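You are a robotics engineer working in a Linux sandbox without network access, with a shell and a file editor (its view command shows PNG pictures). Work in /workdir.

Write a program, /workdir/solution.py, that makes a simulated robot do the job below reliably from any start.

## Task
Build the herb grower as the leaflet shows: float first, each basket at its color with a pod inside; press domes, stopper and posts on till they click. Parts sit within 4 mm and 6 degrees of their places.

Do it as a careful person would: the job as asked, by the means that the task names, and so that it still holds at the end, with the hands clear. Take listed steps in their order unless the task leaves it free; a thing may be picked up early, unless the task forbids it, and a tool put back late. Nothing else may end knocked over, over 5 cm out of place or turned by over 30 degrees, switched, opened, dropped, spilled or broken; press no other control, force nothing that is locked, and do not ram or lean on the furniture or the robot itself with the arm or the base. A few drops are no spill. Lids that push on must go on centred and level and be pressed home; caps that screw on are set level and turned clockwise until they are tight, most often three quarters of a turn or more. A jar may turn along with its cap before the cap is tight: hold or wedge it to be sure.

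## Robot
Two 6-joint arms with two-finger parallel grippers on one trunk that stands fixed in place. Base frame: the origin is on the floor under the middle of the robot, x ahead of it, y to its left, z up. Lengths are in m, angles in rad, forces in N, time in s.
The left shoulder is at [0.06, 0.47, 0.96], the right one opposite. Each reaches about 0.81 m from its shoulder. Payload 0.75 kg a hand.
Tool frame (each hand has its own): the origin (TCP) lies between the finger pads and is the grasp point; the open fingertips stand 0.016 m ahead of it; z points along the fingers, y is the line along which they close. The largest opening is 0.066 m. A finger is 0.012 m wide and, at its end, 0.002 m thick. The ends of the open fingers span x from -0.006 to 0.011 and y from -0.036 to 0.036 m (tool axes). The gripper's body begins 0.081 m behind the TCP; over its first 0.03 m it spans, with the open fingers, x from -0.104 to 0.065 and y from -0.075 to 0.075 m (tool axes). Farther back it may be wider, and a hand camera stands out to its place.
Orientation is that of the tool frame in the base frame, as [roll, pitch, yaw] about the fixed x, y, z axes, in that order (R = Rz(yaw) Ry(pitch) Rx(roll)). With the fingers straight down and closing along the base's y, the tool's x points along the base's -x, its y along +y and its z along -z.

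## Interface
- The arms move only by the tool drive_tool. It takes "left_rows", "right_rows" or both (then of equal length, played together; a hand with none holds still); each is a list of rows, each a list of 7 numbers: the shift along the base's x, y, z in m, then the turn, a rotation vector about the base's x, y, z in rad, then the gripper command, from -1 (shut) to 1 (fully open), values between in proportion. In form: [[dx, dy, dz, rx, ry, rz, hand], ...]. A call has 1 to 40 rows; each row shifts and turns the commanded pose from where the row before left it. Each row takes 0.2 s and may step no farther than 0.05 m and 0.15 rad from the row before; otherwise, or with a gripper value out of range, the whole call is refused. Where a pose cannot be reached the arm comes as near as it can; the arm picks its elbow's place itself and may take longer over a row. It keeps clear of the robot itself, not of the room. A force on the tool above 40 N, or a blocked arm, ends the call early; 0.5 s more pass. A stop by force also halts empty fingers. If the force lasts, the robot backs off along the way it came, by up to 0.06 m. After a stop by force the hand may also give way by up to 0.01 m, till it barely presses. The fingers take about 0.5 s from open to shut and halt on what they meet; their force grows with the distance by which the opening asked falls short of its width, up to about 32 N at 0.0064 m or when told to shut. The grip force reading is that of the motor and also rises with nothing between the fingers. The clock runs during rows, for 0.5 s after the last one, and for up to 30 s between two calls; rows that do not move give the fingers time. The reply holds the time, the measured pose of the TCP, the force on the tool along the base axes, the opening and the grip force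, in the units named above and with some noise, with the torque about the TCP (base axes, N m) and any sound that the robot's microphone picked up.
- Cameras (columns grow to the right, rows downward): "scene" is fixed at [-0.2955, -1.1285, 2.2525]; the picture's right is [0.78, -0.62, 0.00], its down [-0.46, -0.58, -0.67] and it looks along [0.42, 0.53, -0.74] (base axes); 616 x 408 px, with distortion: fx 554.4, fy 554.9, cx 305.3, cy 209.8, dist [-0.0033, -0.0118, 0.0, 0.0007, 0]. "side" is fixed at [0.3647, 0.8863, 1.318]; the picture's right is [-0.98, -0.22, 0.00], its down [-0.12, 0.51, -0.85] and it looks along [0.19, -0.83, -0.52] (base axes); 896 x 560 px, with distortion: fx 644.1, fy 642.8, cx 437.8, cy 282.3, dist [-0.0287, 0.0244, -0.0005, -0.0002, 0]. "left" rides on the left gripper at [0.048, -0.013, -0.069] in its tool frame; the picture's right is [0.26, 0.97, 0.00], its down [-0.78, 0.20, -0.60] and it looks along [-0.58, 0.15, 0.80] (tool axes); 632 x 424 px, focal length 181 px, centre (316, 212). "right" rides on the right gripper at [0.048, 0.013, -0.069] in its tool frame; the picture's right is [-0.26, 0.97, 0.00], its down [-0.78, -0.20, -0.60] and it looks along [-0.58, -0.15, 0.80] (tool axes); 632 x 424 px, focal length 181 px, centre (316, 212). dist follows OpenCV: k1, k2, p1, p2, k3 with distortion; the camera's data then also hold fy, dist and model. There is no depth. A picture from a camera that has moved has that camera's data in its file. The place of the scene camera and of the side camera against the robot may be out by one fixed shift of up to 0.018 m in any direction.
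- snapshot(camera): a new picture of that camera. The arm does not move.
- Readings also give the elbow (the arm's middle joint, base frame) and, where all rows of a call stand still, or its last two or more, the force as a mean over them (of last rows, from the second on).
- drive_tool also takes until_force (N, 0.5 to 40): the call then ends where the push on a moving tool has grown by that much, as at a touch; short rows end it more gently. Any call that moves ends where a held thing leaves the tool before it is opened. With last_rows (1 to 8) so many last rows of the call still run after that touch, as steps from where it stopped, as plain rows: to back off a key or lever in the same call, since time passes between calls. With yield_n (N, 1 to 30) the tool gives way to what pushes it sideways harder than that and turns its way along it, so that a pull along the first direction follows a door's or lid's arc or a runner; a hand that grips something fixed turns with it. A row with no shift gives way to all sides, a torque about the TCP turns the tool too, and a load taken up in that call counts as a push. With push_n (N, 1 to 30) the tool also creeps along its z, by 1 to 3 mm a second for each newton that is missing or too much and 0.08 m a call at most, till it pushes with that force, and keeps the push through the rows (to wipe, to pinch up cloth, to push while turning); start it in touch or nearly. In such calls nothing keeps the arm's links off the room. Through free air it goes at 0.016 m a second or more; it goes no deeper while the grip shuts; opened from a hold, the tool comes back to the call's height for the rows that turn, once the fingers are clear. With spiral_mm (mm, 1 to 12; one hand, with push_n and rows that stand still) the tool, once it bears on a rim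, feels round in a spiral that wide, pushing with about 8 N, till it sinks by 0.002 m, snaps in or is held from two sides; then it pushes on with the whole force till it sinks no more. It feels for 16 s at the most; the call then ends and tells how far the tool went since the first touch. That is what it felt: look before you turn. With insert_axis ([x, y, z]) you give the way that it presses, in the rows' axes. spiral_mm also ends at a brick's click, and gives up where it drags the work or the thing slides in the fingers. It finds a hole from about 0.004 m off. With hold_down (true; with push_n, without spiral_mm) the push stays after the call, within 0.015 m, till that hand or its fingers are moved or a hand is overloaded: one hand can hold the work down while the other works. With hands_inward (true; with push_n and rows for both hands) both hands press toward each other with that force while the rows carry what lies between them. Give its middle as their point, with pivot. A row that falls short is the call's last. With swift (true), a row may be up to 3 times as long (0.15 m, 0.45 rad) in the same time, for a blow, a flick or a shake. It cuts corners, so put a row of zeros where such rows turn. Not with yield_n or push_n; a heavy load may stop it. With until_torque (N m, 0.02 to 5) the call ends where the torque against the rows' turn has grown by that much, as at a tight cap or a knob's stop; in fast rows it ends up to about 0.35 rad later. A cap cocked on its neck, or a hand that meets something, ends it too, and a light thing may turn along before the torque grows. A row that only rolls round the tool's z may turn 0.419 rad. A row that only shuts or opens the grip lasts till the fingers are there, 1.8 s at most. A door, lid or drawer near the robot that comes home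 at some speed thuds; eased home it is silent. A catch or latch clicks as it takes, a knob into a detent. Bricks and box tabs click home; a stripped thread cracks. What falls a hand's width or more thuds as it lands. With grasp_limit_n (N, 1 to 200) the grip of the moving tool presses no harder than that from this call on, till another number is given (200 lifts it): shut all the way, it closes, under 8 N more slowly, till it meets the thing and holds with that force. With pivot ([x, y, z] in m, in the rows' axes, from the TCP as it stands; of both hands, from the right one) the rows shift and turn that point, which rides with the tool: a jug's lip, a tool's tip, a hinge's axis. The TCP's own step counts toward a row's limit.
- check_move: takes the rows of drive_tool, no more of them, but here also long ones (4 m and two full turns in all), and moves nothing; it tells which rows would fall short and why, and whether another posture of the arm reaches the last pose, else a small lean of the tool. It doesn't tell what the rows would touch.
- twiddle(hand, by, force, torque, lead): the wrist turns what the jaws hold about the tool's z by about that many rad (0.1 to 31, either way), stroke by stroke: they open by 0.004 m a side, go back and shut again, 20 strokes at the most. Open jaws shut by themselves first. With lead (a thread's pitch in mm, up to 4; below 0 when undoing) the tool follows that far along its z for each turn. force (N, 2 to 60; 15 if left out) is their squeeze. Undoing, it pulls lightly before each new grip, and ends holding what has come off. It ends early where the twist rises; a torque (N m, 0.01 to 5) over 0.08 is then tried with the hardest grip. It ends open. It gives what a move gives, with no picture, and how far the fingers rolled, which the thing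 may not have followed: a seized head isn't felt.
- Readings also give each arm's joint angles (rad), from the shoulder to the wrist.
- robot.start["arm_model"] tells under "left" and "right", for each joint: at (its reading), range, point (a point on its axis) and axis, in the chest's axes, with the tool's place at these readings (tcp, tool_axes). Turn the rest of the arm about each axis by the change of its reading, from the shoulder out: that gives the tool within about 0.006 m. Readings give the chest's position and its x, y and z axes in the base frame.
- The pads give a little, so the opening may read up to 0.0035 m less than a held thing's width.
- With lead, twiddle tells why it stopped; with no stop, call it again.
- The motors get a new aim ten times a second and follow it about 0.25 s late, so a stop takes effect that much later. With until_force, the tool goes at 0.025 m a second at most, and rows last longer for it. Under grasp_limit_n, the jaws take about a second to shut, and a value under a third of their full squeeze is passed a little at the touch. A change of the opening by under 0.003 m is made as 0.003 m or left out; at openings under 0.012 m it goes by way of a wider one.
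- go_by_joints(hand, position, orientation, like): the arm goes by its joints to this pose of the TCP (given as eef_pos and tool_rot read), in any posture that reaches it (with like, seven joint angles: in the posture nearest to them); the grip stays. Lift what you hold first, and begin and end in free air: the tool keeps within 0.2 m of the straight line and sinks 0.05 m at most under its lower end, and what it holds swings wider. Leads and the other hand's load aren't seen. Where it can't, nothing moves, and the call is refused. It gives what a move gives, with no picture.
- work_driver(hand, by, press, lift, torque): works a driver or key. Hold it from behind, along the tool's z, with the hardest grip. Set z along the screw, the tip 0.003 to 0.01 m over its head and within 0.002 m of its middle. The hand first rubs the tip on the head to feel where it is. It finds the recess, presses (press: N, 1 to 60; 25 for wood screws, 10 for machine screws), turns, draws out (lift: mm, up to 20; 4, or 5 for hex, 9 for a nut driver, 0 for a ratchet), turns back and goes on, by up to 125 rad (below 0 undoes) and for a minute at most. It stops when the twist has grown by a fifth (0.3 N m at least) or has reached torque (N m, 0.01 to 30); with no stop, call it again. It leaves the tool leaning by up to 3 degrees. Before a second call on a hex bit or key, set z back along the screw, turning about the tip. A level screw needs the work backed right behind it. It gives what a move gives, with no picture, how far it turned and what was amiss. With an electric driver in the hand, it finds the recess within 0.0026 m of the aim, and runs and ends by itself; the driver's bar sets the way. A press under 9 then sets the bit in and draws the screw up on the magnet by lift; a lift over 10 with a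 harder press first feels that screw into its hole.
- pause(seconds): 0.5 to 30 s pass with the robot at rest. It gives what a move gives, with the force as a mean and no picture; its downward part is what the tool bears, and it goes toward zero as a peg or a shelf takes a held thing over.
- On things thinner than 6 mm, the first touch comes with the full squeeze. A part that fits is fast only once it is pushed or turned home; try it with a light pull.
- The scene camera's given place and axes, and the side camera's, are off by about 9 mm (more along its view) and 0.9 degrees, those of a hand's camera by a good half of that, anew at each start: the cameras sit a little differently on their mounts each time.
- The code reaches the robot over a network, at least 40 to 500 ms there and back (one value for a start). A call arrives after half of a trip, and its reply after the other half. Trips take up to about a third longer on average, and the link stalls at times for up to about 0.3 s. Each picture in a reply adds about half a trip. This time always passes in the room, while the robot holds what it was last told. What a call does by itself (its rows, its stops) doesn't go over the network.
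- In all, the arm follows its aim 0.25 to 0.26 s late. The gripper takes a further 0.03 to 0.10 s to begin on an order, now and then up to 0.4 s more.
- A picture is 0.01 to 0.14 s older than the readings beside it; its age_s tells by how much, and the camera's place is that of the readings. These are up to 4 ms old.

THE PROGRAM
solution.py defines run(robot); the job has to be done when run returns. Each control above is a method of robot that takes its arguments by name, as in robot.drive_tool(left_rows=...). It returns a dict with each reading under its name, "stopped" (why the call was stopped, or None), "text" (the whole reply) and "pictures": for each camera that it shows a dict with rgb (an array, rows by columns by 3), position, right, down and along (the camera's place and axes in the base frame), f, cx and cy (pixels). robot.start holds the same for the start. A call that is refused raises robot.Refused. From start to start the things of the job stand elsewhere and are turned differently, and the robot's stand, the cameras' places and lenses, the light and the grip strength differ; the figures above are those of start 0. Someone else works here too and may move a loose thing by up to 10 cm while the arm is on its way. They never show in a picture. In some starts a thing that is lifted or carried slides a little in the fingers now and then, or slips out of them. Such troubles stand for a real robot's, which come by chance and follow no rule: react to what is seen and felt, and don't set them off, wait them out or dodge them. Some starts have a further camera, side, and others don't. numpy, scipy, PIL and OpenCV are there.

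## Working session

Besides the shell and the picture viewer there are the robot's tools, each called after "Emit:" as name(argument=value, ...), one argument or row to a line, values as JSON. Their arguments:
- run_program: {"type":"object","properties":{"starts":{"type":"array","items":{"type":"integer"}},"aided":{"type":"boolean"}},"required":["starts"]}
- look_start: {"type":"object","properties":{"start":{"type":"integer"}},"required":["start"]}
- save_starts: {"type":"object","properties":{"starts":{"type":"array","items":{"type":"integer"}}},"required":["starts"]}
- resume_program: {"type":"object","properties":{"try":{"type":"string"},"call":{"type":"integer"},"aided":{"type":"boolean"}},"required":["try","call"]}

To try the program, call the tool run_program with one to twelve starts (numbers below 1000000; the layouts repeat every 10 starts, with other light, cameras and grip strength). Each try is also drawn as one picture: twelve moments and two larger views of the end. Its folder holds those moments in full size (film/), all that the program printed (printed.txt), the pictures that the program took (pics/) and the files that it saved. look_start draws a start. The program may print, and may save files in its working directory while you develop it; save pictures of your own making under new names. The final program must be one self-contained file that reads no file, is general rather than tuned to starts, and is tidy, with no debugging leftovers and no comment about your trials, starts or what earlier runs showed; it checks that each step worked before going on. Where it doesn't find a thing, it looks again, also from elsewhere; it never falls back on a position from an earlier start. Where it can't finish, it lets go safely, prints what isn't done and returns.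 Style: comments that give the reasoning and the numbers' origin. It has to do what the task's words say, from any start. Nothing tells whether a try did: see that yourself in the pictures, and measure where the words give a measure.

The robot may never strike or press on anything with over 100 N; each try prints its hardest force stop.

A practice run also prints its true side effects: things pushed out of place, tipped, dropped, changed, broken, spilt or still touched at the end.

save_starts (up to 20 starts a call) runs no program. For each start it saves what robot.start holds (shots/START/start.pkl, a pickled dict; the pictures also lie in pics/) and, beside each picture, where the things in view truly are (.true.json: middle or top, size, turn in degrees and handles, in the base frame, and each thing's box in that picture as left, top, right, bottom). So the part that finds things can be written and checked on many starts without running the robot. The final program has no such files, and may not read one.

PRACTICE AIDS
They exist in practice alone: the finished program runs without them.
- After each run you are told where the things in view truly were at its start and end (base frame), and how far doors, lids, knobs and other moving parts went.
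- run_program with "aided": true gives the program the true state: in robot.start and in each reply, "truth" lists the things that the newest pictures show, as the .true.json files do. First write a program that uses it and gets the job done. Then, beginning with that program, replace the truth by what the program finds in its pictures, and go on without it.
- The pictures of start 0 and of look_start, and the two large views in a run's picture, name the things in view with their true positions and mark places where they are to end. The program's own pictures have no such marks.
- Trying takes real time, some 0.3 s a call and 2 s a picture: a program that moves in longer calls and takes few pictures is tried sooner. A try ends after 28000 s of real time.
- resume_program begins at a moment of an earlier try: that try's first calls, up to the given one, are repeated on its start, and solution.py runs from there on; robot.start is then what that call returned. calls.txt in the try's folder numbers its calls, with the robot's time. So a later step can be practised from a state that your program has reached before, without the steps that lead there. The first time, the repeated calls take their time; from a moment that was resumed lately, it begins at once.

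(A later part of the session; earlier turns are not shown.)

```bash
cd /workdir; python dev/tr.py 010_start43 300 480 deck trough 'pick|in hand|above|short|confirm trough|locate|TROUBLE' | cut -c1-175 | head -44
```

```text
301 short 13.02   TRUE 4.0 3.2 49 yaw 1 tilt 7 z[800, 845]
305 in hand deck 0 0.57 0.27 first 0.57 0.27 [ 0.5 -1.2 -3.2] [-1.   1.7 -0.1] w 16.8   TRUE 19.6 -37.3 83 yaw 1 tilt 7 z[833, 879]
305 confirm trough 0.83 0.2 [0.8 1.2 0.4] [0.  0.  0.4]   TRUE 19.6 -37.3 83 yaw 1 tilt 7 z[833, 879]
311 above (0, 1.5) [-0.8 -0.7 34.2  1.9  0.1  0.1] tilt 5.92   TRUE 6.4 -0.1 68 yaw 1 tilt 6 z[819, 863]
315 short 14.93   TRUE 5.5 1.9 49 yaw 1 tilt 7 z[800, 845]
319 in hand deck 0 0.57 0.24 first 0.57 0.24 [-0.4  0.4 -3.2] [-0.3  0.7  1.1] w 16.0   TRUE 21.1 -13.8 82 yaw 0 tilt 7 z[832, 878]
319 confirm trough 0.82 0.2 [0.5 0.3 0.5] [ 0.   0.  -0.3]   TRUE 21.1 -13.8 82 yaw 0 tilt 7 z[832, 878]
322 above (0, -1.5) [ 0.2  0.3 33.2  2.4  0.6  1.2] tilt 6.7   TRUE 0.8 -0.6 65 yaw 1 tilt 7 z[815, 861]
328 in hand deck 0 0.78 0.33 first 0.78 0.33 [-0.8 -0.1 -0.7] [-0.7 -3.7  0.1] w 16.0   TRUE 0.8 -0.6 34 yaw 0 tilt 0 z[800, 814]
328 short 6.19   TRUE 0.8 -0.6 34 yaw 0 tilt 0 z[800, 814]
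332 in hand deck 0 0.79 0.33 first 0.79 0.33 [-0.   0.  -0.1] [ 0.2 -0.3  0.1] w 16.0   TRUE -34.0 -17.2 77 yaw 0 tilt 0 z[842, 858]
332 confirm trough 0.86 0.2 [0.8 0.7 1.4] [ 0.   0.  -0.1]   TRUE -34.0 -17.2 77 yaw 0 tilt 0 z[842, 858]
336 above (0, 0) [-0.  -0.7 33.7  1.4  0.3 -1.9] tilt 3.97   TRUE 2.8 0.2 65 yaw 0 tilt 4 z[826, 849]
342 in hand deck 0 0.96 0.44 first 0.96 0.44 [-0.1  0.4  0.7] [-0.6 -0.8 -0.7] w 15.2   TRUE 0.6 0.8 34 yaw 0 tilt 0 z[800, 814]
342 short 2.14   TRUE 0.6 0.8 34 yaw 0 tilt 0 z[800, 814]
356 confirm trough 0.75 0.2 [0.9 0.7 0.6] [0.  0.  0.1]   TRUE 0.6 0.8 34 yaw 0 tilt 0 z[800, 814]
356 pick deck left 1.07   TRUE 0.6 0.8 34 yaw 0 tilt 0 z[800, 814]
370 in hand deck 0 0.92 0.54 first 0.92 0.54 [-0.2 -0.3  1.9] [ 0.2 -0.6  0.2] w 16.8   TRUE 1.4 0.1 89 yaw 0 tilt 0 z[855, 870]
372 in hand deck 0 0.94 0.47 first 0.94 0.47 [-0.2  0.3  0.5] [-0.   0.4 -0.1] w 16.8   TRUE -3.5 -41.5 79 yaw 0 tilt 1 z[843, 861]
372 confirm trough 0.83 0.2 [-0.9 -1.3 -1.6] [ 0.   0.  -0.1]   TRUE -3.5 -41.5 79 yaw 0 tilt 1 z[843, 861]
377 above (0, 0) [-1.4  1.  32.6  1.6  4.3 -1.6] tilt 0.22   TRUE 2.3 -1.9 64 yaw 0 tilt 1 z[828, 845]
383 short 4.76   TRUE 2.8 0.2 37 yaw 0 tilt 1 z[800, 820]
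387 in hand deck 0 0.92 0.41 first 0.92 0.41 [-0.1  0.1 -0.3] [-1.8 -1.3  0. ] w 16.8   TRUE -23.4 -32.6 79 yaw 0 tilt 2 z[841, 863]
387 confirm trough 0.77 0.2 [-0.6 -0.8 -1. ] [ 0.  0. -0.]   TRUE -23.4 -32.6 79 yaw 0 tilt 2 z[841, 863]
392 above (0, 0) [ 0.4 -0.7 34.5 -2.9  1.9 -2. ] tilt 2.21   TRUE 3.5 1.0 65 yaw 0 tilt 1 z[829, 846]
393 short 25.81   TRUE 3.5 1.0 56 yaw 0 tilt 3 z[815, 844]
397 in hand deck 0 0.95 0.51 first 0.95 0.51 [-0.3  0.4  0.8] [-1.1  1.8 -0.1] w 16.8   TRUE 16.8 -37.6 77 yaw 0 tilt 2 z[839, 861]
397 confirm trough 0.8 0.2 [0.  0.  0.1] [0.  0.  0.3]   TRUE 16.8 -37.6 77 yaw 0 tilt 2 z[839, 861]
399 above (1.5, 0) [-0.2  0.1 35.4 -2.8 -2.9  2.6] tilt 2.84   TRUE 2.9 -1.2 66 yaw 0 tilt 1 z[830, 848]
403 short 9.44   TRUE 1.5 -1.3 40 yaw 0 tilt 1 z[805, 820]
407 in hand deck 0 0.95 0.49 first 0.95 0.49 [ 0.1 -0.  -0.1] [ 0.  -0.2  0. ] w 16.8   TRUE -0.3 -20.6 77 yaw 0 tilt 1 z[842, 858]
407 confirm trough 0.8 0.2 [-0.6 -0.3 -0.3] [ 0.   0.  -0.3]   TRUE -0.3 -20.6 77 yaw 0 tilt 1 z[842, 858]
410 above (-1.5, 0) [-0.3 -0.1 33.   2.3  0.5  3.7] tilt 2.81   TRUE 4.1 1.8 64 yaw 0 tilt 1 z[828, 845]
415 short 5.52   TRUE 3.5 1.0 37 yaw 0 tilt 1 z[800, 820]
419 in hand deck 0 0.95 0.53 first 0.95 0.53 [ 0.1 -0.1 -0.2] [ 0.  -0.8 -0. ] w 16.8   TRUE -39.2 -54.5 89 yaw 0 tilt 0 z[854, 870]
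419 confirm trough 0.81 0.2 [0.2 0.7 0.4] [0.  0.  0.5]   TRUE -39.2 -54.5 89 yaw 0 tilt 0 z[854, 870]
425 above (0, 1.5) [ 1.  -1.1 35.5 -4.  -2.3  2.7] tilt 2.85   TRUE 4.9 1.1 66 yaw 1 tilt 1 z[830, 848]
430 short 5.58   TRUE 4.2 0.4 37 yaw 0 tilt 1 z[800, 820]
434 in hand deck 0 0.94 0.53 first 0.94 0.53 [-0.1  0.   0.1] [ 0.  -1.2  0.1] w 16.8   TRUE 27.8 -66.4 87 yaw 1 tilt 1 z[851, 868]
434 confirm trough 0.88 0.2 [0.7 1.3 0.8] [0.  0.  0.5]   TRUE 27.8 -66.4 87 yaw 1 tilt 1 z[851, 868]
440 above (0, -1.5) [-1.1  1.8 32.1  6.9  2.5 -1.4] tilt 3.34   TRUE 0.2 -2.8 64 yaw 1 tilt 1 z[828, 846]
446 in hand deck 0 0.96 0.48 first 0.96 0.48 [-0.  -0.1 -0.3] [-0.5 -1.4  0.2] w 16.8   TRUE 1.4 0.1 34 yaw 0 tilt 0 z[800, 814]
446 short 3.46   TRUE 1.4 0.1 34 yaw 0 tilt 0 z[800, 814]
450 in hand deck 0 0.95 0.52 first 0.95 0.52 [0.  0.1 0.1] [0.6 0.4 0. ] w 16.8   TRUE -9.5 -70.4 90 yaw 1 tilt 1 z[854, 872]
```

```bash
cd /workdir; for s in 40 41 44 46 48 49 50 51; do python dev/tr.py 010_start$s 100 700 deck trough '=====|above|short' | awk '/===== deck/{f=1;next} /=====/{f=0} f' | sed 's/\[.*\] tilt/ tilt/' | cut -c1-100 | sed "s/^/$s /" | head -8; done
```

```text
40 309 above (0, 0)  tilt 0.28   TRUE 0.9 -0.4 70 yaw 0 tilt 0 z[835, 850]
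40 315 short 0.0   TRUE -0.4 -0.9 34 yaw 0 tilt 0 z[800, 814]
41 373 above (0, 0)  tilt 0.79   TRUE 3.2 -0.1 65 yaw 0 tilt 1 z[829, 846]
41 379 short 4.34   TRUE 1.9 -0.7 37 yaw 0 tilt 1 z[800, 820]
41 388 above (0, 0)  tilt 2.2   TRUE 2.8 -1.1 67 yaw 0 tilt 1 z[832, 848]
41 393 short 4.79   TRUE 1.5 -1.7 38 yaw 0 tilt 3 z[800, 822]
41 404 above (1.5, 0)  tilt 4.74   TRUE 3.7 -1.4 65 yaw 0 tilt 1 z[830, 847]
41 409 short 6.16   TRUE 3.4 -2.4 39 yaw 0 tilt 3 z[800, 823]
41 419 above (-1.5, 0)  tilt 7.06   TRUE 3.9 1.7 65 yaw 1 tilt 1 z[830, 846]
41 423 short 13.38   TRUE 6.3 -0.3 49 yaw 0 tilt 7 z[800, 845]
44 304 above (0, 0)  tilt 9.95   TRUE 0.5 0.9 67 yaw 0 tilt 0 z[832, 847]
44 310 short 2.29   TRUE -0.0 0.0 34 yaw 0 tilt 0 z[800, 814]
46 257 above (0, 0)  tilt 0.43   TRUE 0.7 0.7 67 yaw 1 tilt 1 z[831, 848]
46 263 short 1.71   TRUE 0.7 0.7 34 yaw 0 tilt 0 z[800, 814]
46 299 above (0, 0)  tilt 0.39   TRUE 2.2 0.6 60 yaw 1 tilt 4 z[821, 846]
46 303 short 8.92   TRUE 0.7 0.7 37 yaw 1 tilt 3 z[800, 820]
46 313 above (0, 0)  tilt 2.16   TRUE 2.1 -0.8 61 yaw 0 tilt 0 z[827, 841]
46 319 short 5.66   TRUE 3.0 2.7 39 yaw 0 tilt 3 z[800, 823]
46 328 above (1.5, 0)  tilt 3.74   TRUE 1.6 2.8 71 yaw 0 tilt 1 z[835, 853]
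46 335 short 4.67   TRUE -0.4 5.0 37 yaw 0 tilt 3 z[800, 821]
48 286 above (0, 0)  tilt 0.91   TRUE -0.0 0.0 67 yaw 0 tilt 2 z[832, 848]
48 293 short 3.21   TRUE -0.0 0.0 34 yaw 0 tilt 0 z[800, 814]
48 303 above (0, 0)  tilt 0.24   TRUE 1.9 -1.2 66 yaw 1 tilt 0 z[831, 846]
48 310 short 1.25   TRUE 1.0 -0.1 34 yaw 1 tilt 0 z[800, 814]
49 332 above (0, 0)  tilt 0.63   TRUE -0.7 0.7 67 yaw 1 tilt 1 z[831, 848]
49 338 short 1.44   TRUE 0.0 0.0 34 yaw 1 tilt 0 z[800, 814]
50 378 above (0, 0)  tilt 0.57   TRUE 1.3 0.5 70 yaw 0 tilt 1 z[834, 851]
50 385 short 3.31   TRUE 0.5 -1.3 38 yaw 1 tilt 2 z[800, 821]
50 394 above (0, 0)  tilt 2.99   TRUE -0.9 -1.8 70 yaw 0 tilt 0 z[835, 850]
50 400 short 0.89   TRUE -0.4 -0.9 37 yaw 1 tilt 2 z[800, 819]
51 361 above (0, 0)  tilt 0.72   TRUE 1.0 0.0 67 yaw 0 tilt 1 z[831, 849]
51 367 short 5.23   TRUE 1.0 1.0 36 yaw 0 tilt 1 z[800, 819]
51 378 above (0, 0)  tilt 1.9   TRUE 3.0 1.1 65 yaw 0 tilt 1 z[830, 846]
51 384 short 4.66   TRUE 3.0 0.1 37 yaw 0 tilt 1 z[800, 820]
51 393 above (1.5, 0)  tilt 3.39   TRUE 0.0 -1.0 67 yaw -1 tilt 0 z[832, 848]
51 400 short 3.49   TRUE 1.0 0.0 38 yaw 0 tilt 2 z[800, 821]
51 411 above (-1.5, 0)  tilt 5.04   TRUE 2.9 3.1 68 yaw 0 tilt 0 z[833, 849]
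51 417 short 2.25   TRUE 1.0 1.0 34 yaw -1 tilt 0 z[800, 814]
```

```bash
cd /workdir; wc -l src/*.py
```

```text
   106 src/a_head.py
   253 src/b_arm.py
    50 src/c_parts.py
   199 src/c_shape.py
   123 src/c_view.py
   127 src/d_calib.py
    25 src/dev_log.py
   173 src/e_find.py
    35 src/e_fit.py
   122 src/f_room.py
   220 src/g_plan.py
   204 src/h_eyes.py
   271 src/i_hands.py
   207 src/j_job.py
  2115 total
```

```bash
cd /workdir; cat src/i_hands.py
```

```text
# ---------------------------------------------------------------- handling

# Where a part is tried in turn, in mm beside the measured seat: along the camera's line of sight,
# where pictures tell least, and across it. Aim and move together scatter by about 1 mm.
ASIDE = [(0, 0), (0, 0), (1.5, 0), (-1.5, 0), (0, 1.5), (0, -1.5), (0, 0), (2.8, 0), (-2.8, 0),
         (1.4, 1.4), (-1.4, -1.4), (1.4, -1.4), (-1.4, 1.4)]
FIRM = np.arange(6, 40, 5)      # N; push fits take 5 to 45, and the robot stops itself at 40


class Seat:
    """Where a part belongs: a point (mm) of the things that bear it. On its way the part first meets them
    at the height depth; it is in if it stops less than slack above its place. A part that fingers cannot
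    follow is let go above its place and slides the rest."""

    def __init__(self, name, bases, point, depth, slack, clicks=False, slides=0):
        self.name, self.bases, self.point = name, bases, np.array(point) * MM
        self.depth, self.slack, self.clicks, self.slides = depth * MM, slack * MM, clicks, slides * MM

    @property
    def pose(self):
        points = [place(base.pose, self.point) for base in self.bases]
        along = points[-1] - points[0] if len(points) > 1 else self.bases[0].pose[:3, 0]
        return pose(np.mean(points, 0), turn(2, np.arctan2(along[1], along[0])))

    @property
    def release(self):
        return shifted(self.pose, self.slides * UP)

    def holds(self, thing):
        off = thing.middle - place(self.pose, thing.shape.middle)
        if norm(off) < 0.03: say('seated?', thing.name, off * 1000, lean_of(thing.pose) / DEG)  #dev
        return norm(off[:2]) < 5 * MM and -8 * MM < off[2] < self.slack * (1 if self.clicks else 0.7) and lean_of(thing.pose) < 8 * DEG


def squared(hold):
    """A round thing's pose in the tool frame after the pads have centred it and turned it square to them."""
    axis = hold[:3, 2]
    pinched = hold[:3, 3] + axis * ((PADS - hold[:3, 3]) @ axis)
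    return pose(pinched * [1, 0, 1], spin(np.cross(axis, unit(axis * [1, 0, 1])))) @ pose(-pinched) @ hold


def aim(arm, goal, near):
    """The tool's pose that puts the held thing at a goal; a round thing keeps the turn it has near there."""
    R = (near @ arm.hold)[:3, :3]
    if arm.held.shape.round:
        goal = pose(goal[:3, 3], spin(np.cross(R[:, 2], goal[:3, 2])) @ R)
    return goal @ inverse(arm.hold)


class Hands:
    def __init__(self, room, eyes):
        self.room, self.eyes = room, eyes

    def rise(self, arm, height=LIFT):
        """Straight up, as far as the arm reaches."""
        path = arm.line(shifted(arm.tool, height * UP))
        path = path[np.cumprod(arm.slack(path) > min(0, arm.slack(arm.q)) - 0.04) > 0]
        return arm.follow(path, pace=0.012, free=False) if len(path) else None

    def take(self, thing, move):
        """Checks from above that the thing is still there, goes down and shuts the fingers on it."""
        arm, grasp = move.arm, move.grasp
        self.eyes.use(arm)
        arm.grip = 2 * grasp.opening / FULL_OPENING - 1
        self.room.travel(arm, shifted(move.tool, LIFT * UP))
        planned, view, thing.views = thing.pose, arm.look(), []
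        there = self.eyes.confirm(thing, [view], 2, 0.8)
        note('hover', view, [thing], self.room)  #dev
        if there is False:
            raise Trouble(f"the {thing.name} is not where it was")
        move.tool = target = thing.pose @ inverse(planned) @ move.tool
        arm.settle(shifted(target, min(LIFT, (thing.shape.radius + thing.middle[2] + 0.018 - target[2, 3])) * UP))
        stop = arm.follow(arm.line(target), pace=0.01, free=False)
        # Near the end of its reach any call, the one that shuts the fingers too, may shift the hand by millimetres.
        for within in np.array([1.8, 2, 2.2, 2.5, 3, 3.5]) * MM:
            say('down', gap(arm.tool, target) * 1000, 'tilt', np.degrees(np.arccos(-target[2, 2])))  #dev
            if stop or norm(target[:3, 3] - arm.tcp) > 9 * MM:
                break
            if norm(target[:3, 3] - arm.tcp) < within:
                arm.shut(thing.shape.squeeze)
                say('shut', thing.name, arm.opening * 1000, (grasp.width or 0) * 1000, arm.reply[arm.name + '_grip_force'], gap(arm.tool, target) * 1000)  #dev
                # The pads give by up to 3.5 mm.
                wider = arm.opening - (grasp.width or min(arm.opening, 2 * thing.shape.box[1, 0]))
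                if arm.opening < 2 * MM or wider < -5 * MM:
                    break
                if wider > 3 * MM:          # the fingertips have caught a flange or shoulder just below
                    target = shifted(target, 2 * MM * UP)
                elif abs(target[2, 3] - arm.tcp[2]) < within + 1 * MM:
                    hold = inverse(arm.tool) @ thing.pose
                    return squared(hold) if thing.shape.round else hold
                arm.set_opening(grasp.opening)
            stop = arm.follow(arm.line(target), pace=0.004, free=False)
        arm.set_opening(grasp.opening)
        self.rise(arm)
        raise Trouble(f"the fingers did not close well on the {thing.name}")

    def pick(self, thing, move):
        arm = move.arm
        arm.hold = arm.first_hold = self.take(thing, move)
        arm.held, arm.took = thing, move
        self.rise(arm)
        self.look_at_hand(arm)

    def look_at_hand(self, arm):
        if arm.opening < 2 * MM:
            raise Trouble(f"the {arm.held.name} has slipped out")
        view = arm.look()
        self.eyes.in_hand(arm, view)
        note('held', view, [arm.held], self.room)  #dev
        return view

    def let_go(self, arm):
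        arm.ease()
        thing, arm.held = arm.held, None
        arm.set_opening(max(arm.took.grasp.opening, arm.opening + 8 * MM))
        self.rise(arm)
        return thing

    def drag(self, trough, move, goal):
        arm = move.arm
        hold = self.take(trough, move)
        arm.follow(arm.line(goal @ inverse(trough.pose) @ arm.tool), pace=0.006, free=False)
        dragged = arm.tool @ hold
        self.eyes.put(trough, pose([*dragged[:2, 3], trough.pose[2, 3]], turn(2, heading_of(dragged))))
        arm.set_opening(move.grasp.opening)
        self.rise(arm)

    def sink(self, arm, target, heights, short):
        """Lowers the tool to one height over the target after the other, till it stays behind: it has
        touched then, with about 0.7 N for each millimetre. short tells how high it still is."""
        for height in heights:
            stop = arm.follow(arm.line(shifted(target, height * UP)), pace=0.004, free=False)
            say('lower', height * 1000, short() * 1000, gap(target, arm.tool) * 1000, arm.reply[arm.name + '_wrist_force'])  #dev
            if stop or short() > height + (3.5 if height > 0 else 2) * MM:
                break

    def set_down(self, arm, tool, hold):
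        """Puts the held thing where that tool pose and hold would have it, to be taken anew."""
        goal = tool @ hold
        self.room.travel(arm, shifted(tool, (0.03 if arm.held.shape.round else LIFT) * UP))
        self.look_at_hand(arm)
        target = aim(arm, goal, tool)
        if arm.slack(arm.ik(target)) < -0.03:       # it has swung too far in the fingers to be righted here
            target = tool
        arm.settle(shifted(target, 0.022 * UP), tries=1)
        self.sink(arm, target, np.array([3, -2.5, -6, -10]) * MM, lambda: arm.tcp[2] - target[2, 3])
        say('set down', gap(target, arm.tool) * 1000, goal[:3, 3] * 1000)  #dev
        thing = self.let_go(arm)
        thing.pose = shifted(goal, (thing.pose[:3, 3] - goal[:3, 3]) * [1, 1, 0])
        view = arm.look()
        if self.eyes.confirm(thing, [view], 2.5, 1) and lean_of(goal) < 1 * DEG:
            thing.views = [view]
        note('set down', view, [thing], self.room)  #dev

    def put_back(self, arm):
        self.set_down(arm, arm.took.tool, inverse(arm.took.grasp.pose))

    def vantage(self, arm, tool, seat, earlier):
        """A pose near the seat from which the held thing and the fingers hide little of it, and which
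        differs from the earlier ones."""
        shifts = np.array([r * turn(2, heading)[:, 0] + (seat.depth + height) * UP for r, height in (
            (0.02, 0.02), (0.04, 0.02), (0.07, 0.03), (0.1, 0.06)) for heading in HEADINGS[::2]] + [(seat.depth + 0.02) * UP])
        T = shifted(tool, shifts)
        score = (100 * np.minimum(self.room.clearance(arm, arm.ik(T), arm.opening, loaded=True) - 0.01, 0)
                 + 100 * np.minimum(arm.slack(arm.ik(T)), 0) - 8 * norm(shifts[:, :2]))
        entry, near = seat.release[:3, 3] + seat.depth * UP, 0.02 if arm.held.shape.round else 0.15
        for k in np.flatnonzero(score > score.max() - 3):
            shown = sum((1 / (1 + (norm(self.room.in_sight(arm, T[k], base) - entry) / near) ** 4)).sum()
                        for base in (seat.bases if arm.held.shape is not LAMP else [self.eyes.anchor]))
            score[k] += np.log(1 + shown) - 0.4 * sum(norm(T[k, :3, 3] - view.tool[:3, 3]) < 0.02 for view in earlier)
        return T[score.argmax()]

    def line_up(self, arm, seat):
        """Measures the held thing and its seat in one picture, so that the camera's errors drop out."""
        view = self.look_at_hand(arm)
        self.eyes.follow_work([view])
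        for base in seat.bases:
            if base is not self.eyes.anchor and arm.held.shape.round:
                self.eyes.confirm(base, [view], 1.2, 0.5)
        note('line up', view, [arm.held, self.eyes.anchor] + seat.bases, self.room)  #dev
        return view

    def insert(self, move, seat):
        """Lowers the held part into its seat. If it lands on the rim, it is lifted and tried a little aside."""
        arm, tool, views = move.arm, move.tool, []
        thing, clicks = arm.held, arm.clicks
        for aside in ASIDE:
            self.room.travel(arm, self.vantage(arm, tool, seat, views))
            views.append(self.line_up(arm, seat))
            tool = aim(arm, seat.release, tool)
            across = unit(tool[:3, 1] * [1, 1, 0])
            target = shifted(tool, (aside[0] * np.cross(across, UP) + aside[1] * across) * MM)
            above = shifted(target, (seat.depth + 6 * MM) * UP)
            self.room.travel(arm, above)
            arm.settle(above, within=0.7 * MM)
            say('above', aside, gap(target, arm.tool) * 1000, 'tilt', np.degrees(np.arccos(-target[2, 2])))  #dev
            if self.lower(arm, target, seat) or arm.clicks > clicks:
                break
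            self.rise(arm, max(5 * MM, above[2, 3] + 5 * MM - arm.tcp[2]))
        else:
            self.put_back(arm)
            raise Trouble(f"the {thing.name} does not go in")
        self.let_go(arm)
        thing.clicked = arm.clicks > clicks
        thing.pose = shifted(seat.pose, (thing.pose[:3, 3] - seat.pose[:3, 3]) * [1, 1, 0] * thing.shape.round)
        if seat.clicks:
            self.room.work.append(thing)
        else:
            self.eyes.measure(thing, arm)

    def lower(self, arm, target, seat):
        """Whether the part went in."""
        shape, goal = arm.held.shape, target @ arm.hold
        # A long part that catches with one end tips, so both ends count.
        ends = np.array([[-1, 0, 0], [1, 0, 0]]) * shape.box[1, 0] * (not shape.round)

        def short():
            return (carry(arm.tool @ arm.hold, ends) - carry(goal, ends))[:, 2].max()

        first = seat.depth - 6 * MM
        heights = np.linspace(first, -3 * MM, int((first + 3 * MM) / (10 * MM)) + 2)
        self.sink(arm, target, [first, 0] if seat.slides else [*heights, -6 * MM], short)
        if not shape.round and short() < seat.slack:
            self.look_at_hand(arm)
        # Through the grip alone a part takes from 0.4 of the squeeze on; then the fingers just slide.
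        if seat.clicks and short() < seat.slack + 2 * MM:
            self.bear(arm, arm.hold[:3, 3], np.arange(4.5, (0.8 if shape is POST else 0.45) * shape.squeeze, 4.5))
        say('short', short() * 1000)  #dev
        return short() < seat.slack

    def bear(self, arm, at, forces):
        """Presses harder and harder till it clicks."""
        over, clicks = arm.tool, arm.clicks
        for force in forces:
            stop = arm.press(over, force, at)
            say('press', force, gap(over, arm.tool) * 1000, arm.reply[arm.name + '_wrist_force'], arm.opening * 1000)  #dev
            if stop or arm.clicks > clicks or norm(arm.tcp - over[:3, 3]) > 12 * MM:
                break
        arm.ease()

    def poke(self, thing, seat, move):
        """Presses with shut fingers on a part that sits in its seat but has not clicked."""
        arm, planned = move.arm, thing.pose
        self.eyes.use(arm)
        arm.grip = -1.0
        self.room.travel(arm, shifted(move.tool, 0.035 * UP))
        view = arm.look()
        self.eyes.follow_work([view])
        note('push', view, [thing, self.eyes.anchor], self.room)  #dev
        target = thing.pose @ inverse(planned) @ move.tool
        arm.settle(shifted(target, (seat.depth + 4 * MM) * UP))
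        self.sink(arm, target, np.array([3, -3, -6]) * MM, lambda: arm.tcp[2] - target[2, 3])
        # Higher up it would be on the rim, and lower down the fingers have missed it.
        if -4 * MM < arm.tcp[2] - target[2, 3] < seat.slack + 2 * MM:
            self.bear(arm, place(inverse(target) @ thing.pose, thing.shape.height * UP), FIRM)
        say('pushed', thing.name, gap(target, arm.tool) * 1000)  #dev
        self.rise(arm, 0.035)

    def drive_in(self, post, seat, move):
        """Takes a post that has not clicked by its top pin, sets it upright and presses on its shoulder."""
        arm = move.arm
        arm.hold = arm.first_hold = self.take(post, move)
        arm.held, arm.took = post, move
        upright = aim(arm, seat.pose, arm.tool)
        arm.follow(arm.line(shifted(upright, (arm.tcp[2] - upright[2, 3]) * UP)), pace=0.004, free=False)
        self.bear(arm, PADS, FIRM)
        say('pushed', post.name, gap(upright, arm.tool) * 1000)  #dev
        self.let_go(arm)
        post.pose = seat.pose
```

```bash
cd /workdir; cat src/j_job.py
```

```text
# ---------------------------------------------------------------- the job

COLOURS = ("green", "purple", "yellow", "red")


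class Job:
    def __init__(self, robot):
        self.arms = [Arm(robot, "left"), Arm(robot, "right")]
        self.room = Room()
        self.eyes, self.planner = Eyes(self.room, self.arms), Planner(self.room, self.arms)
        self.hands = Hands(self.room, self.eyes)
        self.trough, self.deck = Thing("trough", TROUGH, ["white"]), Thing("deck", DECK, ["bamboo"])
        self.lamp, self.float = Thing("lamp bar", LAMP, ["white"]), Thing("float", FLOAT, ["cork", "orange"])
        self.stopper = Thing("stopper", STOPPER, ["blue"])
        self.baskets = [Thing(f"{colour} basket", BASKET, [colour]) for colour in COLOURS]
        self.pods = [Thing("pod", POD, ["peat"]) for _ in COLOURS]
        self.domes = [Thing("dome", DOME, ["clear"]) for _ in COLOURS]
        self.posts = [Thing("post", POST) for _ in SOCKETS]
        self.trays = [Thing("small tray", SMALL_TRAY, ["grey", "clear"]), Thing("large tray", LARGE_TRAY, ["grey", "clear", "bamboo"])]
        self.leaflet = Thing("leaflet", LEAFLET, ["white"])
        self.left_to_do, self.drags = ["everything"], 0

    def take_stock(self):
        """Calibrates the arms and finds all things, the large and plain ones first."""
        eyes, room, views = self.eyes, self.room, []
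        for arm in self.arms:
            self.hands.rise(arm, max(1.04 - arm.tcp[2], 0.005))
        kinds = [[thing] for thing in (self.leaflet, self.trough, self.deck, self.lamp, *self.baskets, self.float, self.stopper)]
        kinds += [self.pods, self.domes, self.trays[:1], self.trays[1:], self.posts]
        for _ in range(3):
            views += eyes.survey()
            calibrate(self.arms, views)
            for arm in self.arms:
                arm.white = white_of([view for view in views if view.arm is arm])
            for k, alike in enumerate(kinds):
                kinds[k] = alike and eyes.locate(alike, self.places_for(alike, views), views)
            if not any(kinds):
                break
        else:
            raise Trouble("these are nowhere to be seen: " + ", ".join(thing.name for alike in kinds for thing in alike))
        room.table, room.work = np.mean([tray.pose[2, 3] for tray in self.trays]), [self.trough]
        # The lamp bar looks the same either way round; it is taken to lie as the deck beside it does.
        if self.lamp.pose[:3, 0] @ self.deck.pose[:3, 0] < 0:
            self.lamp.pose = self.lamp.pose @ pose(R=turn(2, np.pi))
        order = eyes.label_colours(self.deck, views, COLOURS)
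        self.baskets = [self.baskets[COLOURS.index(colour)] for colour in order]
        note('stock', views[-1], [], room)  #dev

    def places_for(self, alike, views):
        """The large tray is mostly covered and the posts have no colour, so what they are next to leads to them."""
        shape, tray = alike[0].shape, self.trays[1]
        if shape is LEAFLET:
            return leaflet_guesses(views, self.room.table)
        if shape is POST:
            return [] if tray.pose is None else [tray.pose @ pose(np.array([*socket, 8]) * MM) for socket in SOCKETS]
        if shape is LARGE_TRAY:
            return [] if self.deck.pose is None else [self.deck.pose @ pose([0, -0.062, -0.020])]
        return self.eyes.candidates(alike[0], views, *WORK_PLACE, len(alike) + 2)

    def stages(self):
        """The leaflet's steps: for each seat the parts that fit it."""
        trough, deck = [self.trough], [self.deck]
        ears = [Seat("post", trough, (x, 0, EAR_TOP - POST_PIN), POST_PIN, 10, clicks=True) for x in (-EAR_X, EAR_X)]
        return [[(Seat("float", trough, (*STEM_HOLE, FLOOR), 34, 7), [self.float])],
                [(Seat("deck", trough, (0, 0, RIM), 28, 3.2), deck)],
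                [(Seat(basket.name, deck, (*hole, PLATE - FLANGE), FLANGE, 6), [basket])
                 for basket, hole in zip(self.baskets, BASKET_HOLES)],
                [(Seat(f"pod in the {basket.name}", [basket], (0, 0, 3), 33, 7, slides=22), self.pods) for basket in self.baskets],
                [(Seat(f"dome on the {basket.name}", [basket], (0, 0, COLLAR), 12, 7.5, clicks=True), self.domes)
                 for basket in self.baskets],
                [(Seat("stopper", deck, (*FILL_HOLE, PLATE - PLUG), PLUG, 5.5, clicks=True), [self.stopper])],
                [(ear, self.posts) for ear in ears],
                [(Seat("lamp bar", self.posts, (0, 0, POST_SHOULDER), 16.5, 5), [self.lamp])]]

    def nearest_arm(self, thing):
        return min(self.arms, key=lambda arm: norm(arm.shoulder - thing.middle) + 0.3 * norm(arm.tcp - thing.middle))

    def place_trough(self):
        """Drags the trough nearer if the deck, a post or the lamp bar would hardly reach it."""
        pin = EAR_TOP - POST_PIN
        loads = [(self.deck, (0, 0, RIM)), (self.lamp, (0, 0, pin + POST_SHOULDER))]
        loads += [(post, (x, 0, pin)) for post, x in zip(self.posts, (-EAR_X, EAR_X))]
        while not self.trough.views:
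            self.eyes.inspect(self.trough, self.nearest_arm(self.trough))
            goal = self.planner.better_place(self.trough, [(thing, pose(np.array(point) * MM)) for thing, point in loads])
            if goal is not None and self.drags < 4:
                self.drags += 1
                self.hands.drag(self.trough, self.planner.wall_pinch(self.trough, goal), goal)

    def recover(self):
        """After a mishap: notes what has left the hand."""
        for arm in self.arms:
            if arm.held:
                arm.ease()
                if arm.opening < 2 * MM:
                    thing, arm.held = arm.held, None
                    thing.pose = thing.shape.resting(thing.middle * [1, 1, 0] + self.room.table * UP)
                    self.hands.rise(arm, 0.03)

    def advance(self, thing, seat):
        """One step of the part's way to its seat."""
        holder = next((arm for arm in self.arms if arm.held is thing), None)
        anchor = self.eyes.anchor
        if holder and not anchor.views and not thing.shape.round:
            self.hands.put_back(holder)         # a long part hides too much to search with it in hand
        elif not anchor.views and anchor is self.trough and not holder:
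            self.place_trough()
        elif not anchor.views:
            self.eyes.inspect(anchor, holder or self.nearest_arm(anchor))
        elif holder:
            try:
                move = self.planner.next_move(thing, seat.release)
            except Trouble:
                self.hands.put_back(holder)
                raise
            say('place', thing.name, move.arm.name, move.last, move.cost)  #dev
            self.hands.insert(move, seat) if move.last else self.hands.set_down(holder, move.tool, holder.hold)
        elif not thing.views:
            self.eyes.inspect(thing, self.nearest_arm(thing))
        elif seat.holds(thing):
            self.room.work.append(thing)
        else:
            move = self.planner.pick(thing, seat.release)
            say('pick', thing.name, move.arm.name, move.cost)  #dev
            # A long part will hide its seat, so that is measured first.
            unseen = [base for base in seat.bases if move.last and not thing.shape.round and not base.seen_by(move.arm)]
            if unseen:
                (self.eyes.inspect if unseen[0] is anchor else self.eyes.measure)(unseen[0], move.arm)
            elif not thing.seen_by(move.arm):
                self.eyes.inspect(thing, move.arm)
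            else:
                self.hands.pick(thing, move)

    def secure(self, thing, seat):
        """Presses on a part till it clicks. If it will not, pictures have to tell how it sits."""
        if not self.eyes.anchor.views:
            self.eyes.inspect(self.eyes.anchor, self.nearest_arm(thing))
        move, clicks = self.planner.pushing(thing), [arm.clicks for arm in self.arms]
        if thing.shape is POST:
            self.eyes.measure(thing, move.arm)
            if thing.views:
                self.hands.drive_in(thing, seat, self.planner.pushing(thing))
        else:
            self.hands.poke(thing, seat, move)
        thing.clicked, thing.presses = clicks != [arm.clicks for arm in self.arms], thing.presses + 1
        if not thing.clicked:
            self.room.work.remove(thing)
            self.eyes.measure(thing, move.arm)
            if thing.presses < 3 or not (thing.views and seat.holds(thing)):
                raise Trouble(f"the {thing.name} does not click")
            print(f"The {seat.name} sits in its place, but no click was heard.")
            self.room.work.append(thing)

    def mount(self, thing, seat):
        steps = iter(range(60))
        for patience in reversed(range(6)):
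            try:
                while thing not in self.room.work:
                    if next(steps, None) is None:
                        raise Trouble(f"the {thing.name} does not get to its place")
                    self.advance(thing, seat)
                if seat.clicks and not thing.clicked:
                    self.secure(thing, seat)
                return
            except Trouble as trouble:
                say('TROUBLE', trouble)  #dev
                self.recover()
                if not patience:
                    raise

    def build(self):
        self.take_stock()
        stages = self.stages()
        stages = [stages[k] for k in globals().get('ONLY', range(8))]  #dev
        self.left_to_do = [seat.name for stage in stages for seat, _ in stage]
        for stage in stages:
            while stage:
                # Standing parts go first and near ones before far ones: that makes room round the others.
                seat, thing = min(((seat, thing) for seat, parts in stage for thing in parts if thing not in self.room.work),
                                  key=lambda pair: (lean_of(pair[1].pose) > 0.5) + norm(self.nearest_arm(pair[1]).shoulder - pair[1].middle))
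                say('=====', seat.name)  #dev
                if thing.shape is LAMP and (self.posts[1].middle - self.posts[0].middle) @ self.trough.pose[:3, 0] < 0:
                    self.posts.reverse()
                self.mount(thing, seat)
                stage[:] = [entry for entry in stage if entry[0] is not seat]
                self.left_to_do.remove(seat.name)

    def clear_away(self):
        for arm in sorted(self.arms, key=lambda arm: not arm.held):
            try:
                if arm.held:
                    self.hands.put_back(arm)
                self.eyes.park(arm)
            except Trouble as trouble:
                print(f"The {arm.name} hand stays where it is: {trouble}.")


def run(robot):
    robot = Log(robot)  #dev
    job = Job(robot)
    try:
        job.build()
    except Trouble as trouble:
        print(f"Stopped because {trouble}. Not done: {', '.join(job.left_to_do)}.")
    job.clear_away()
```

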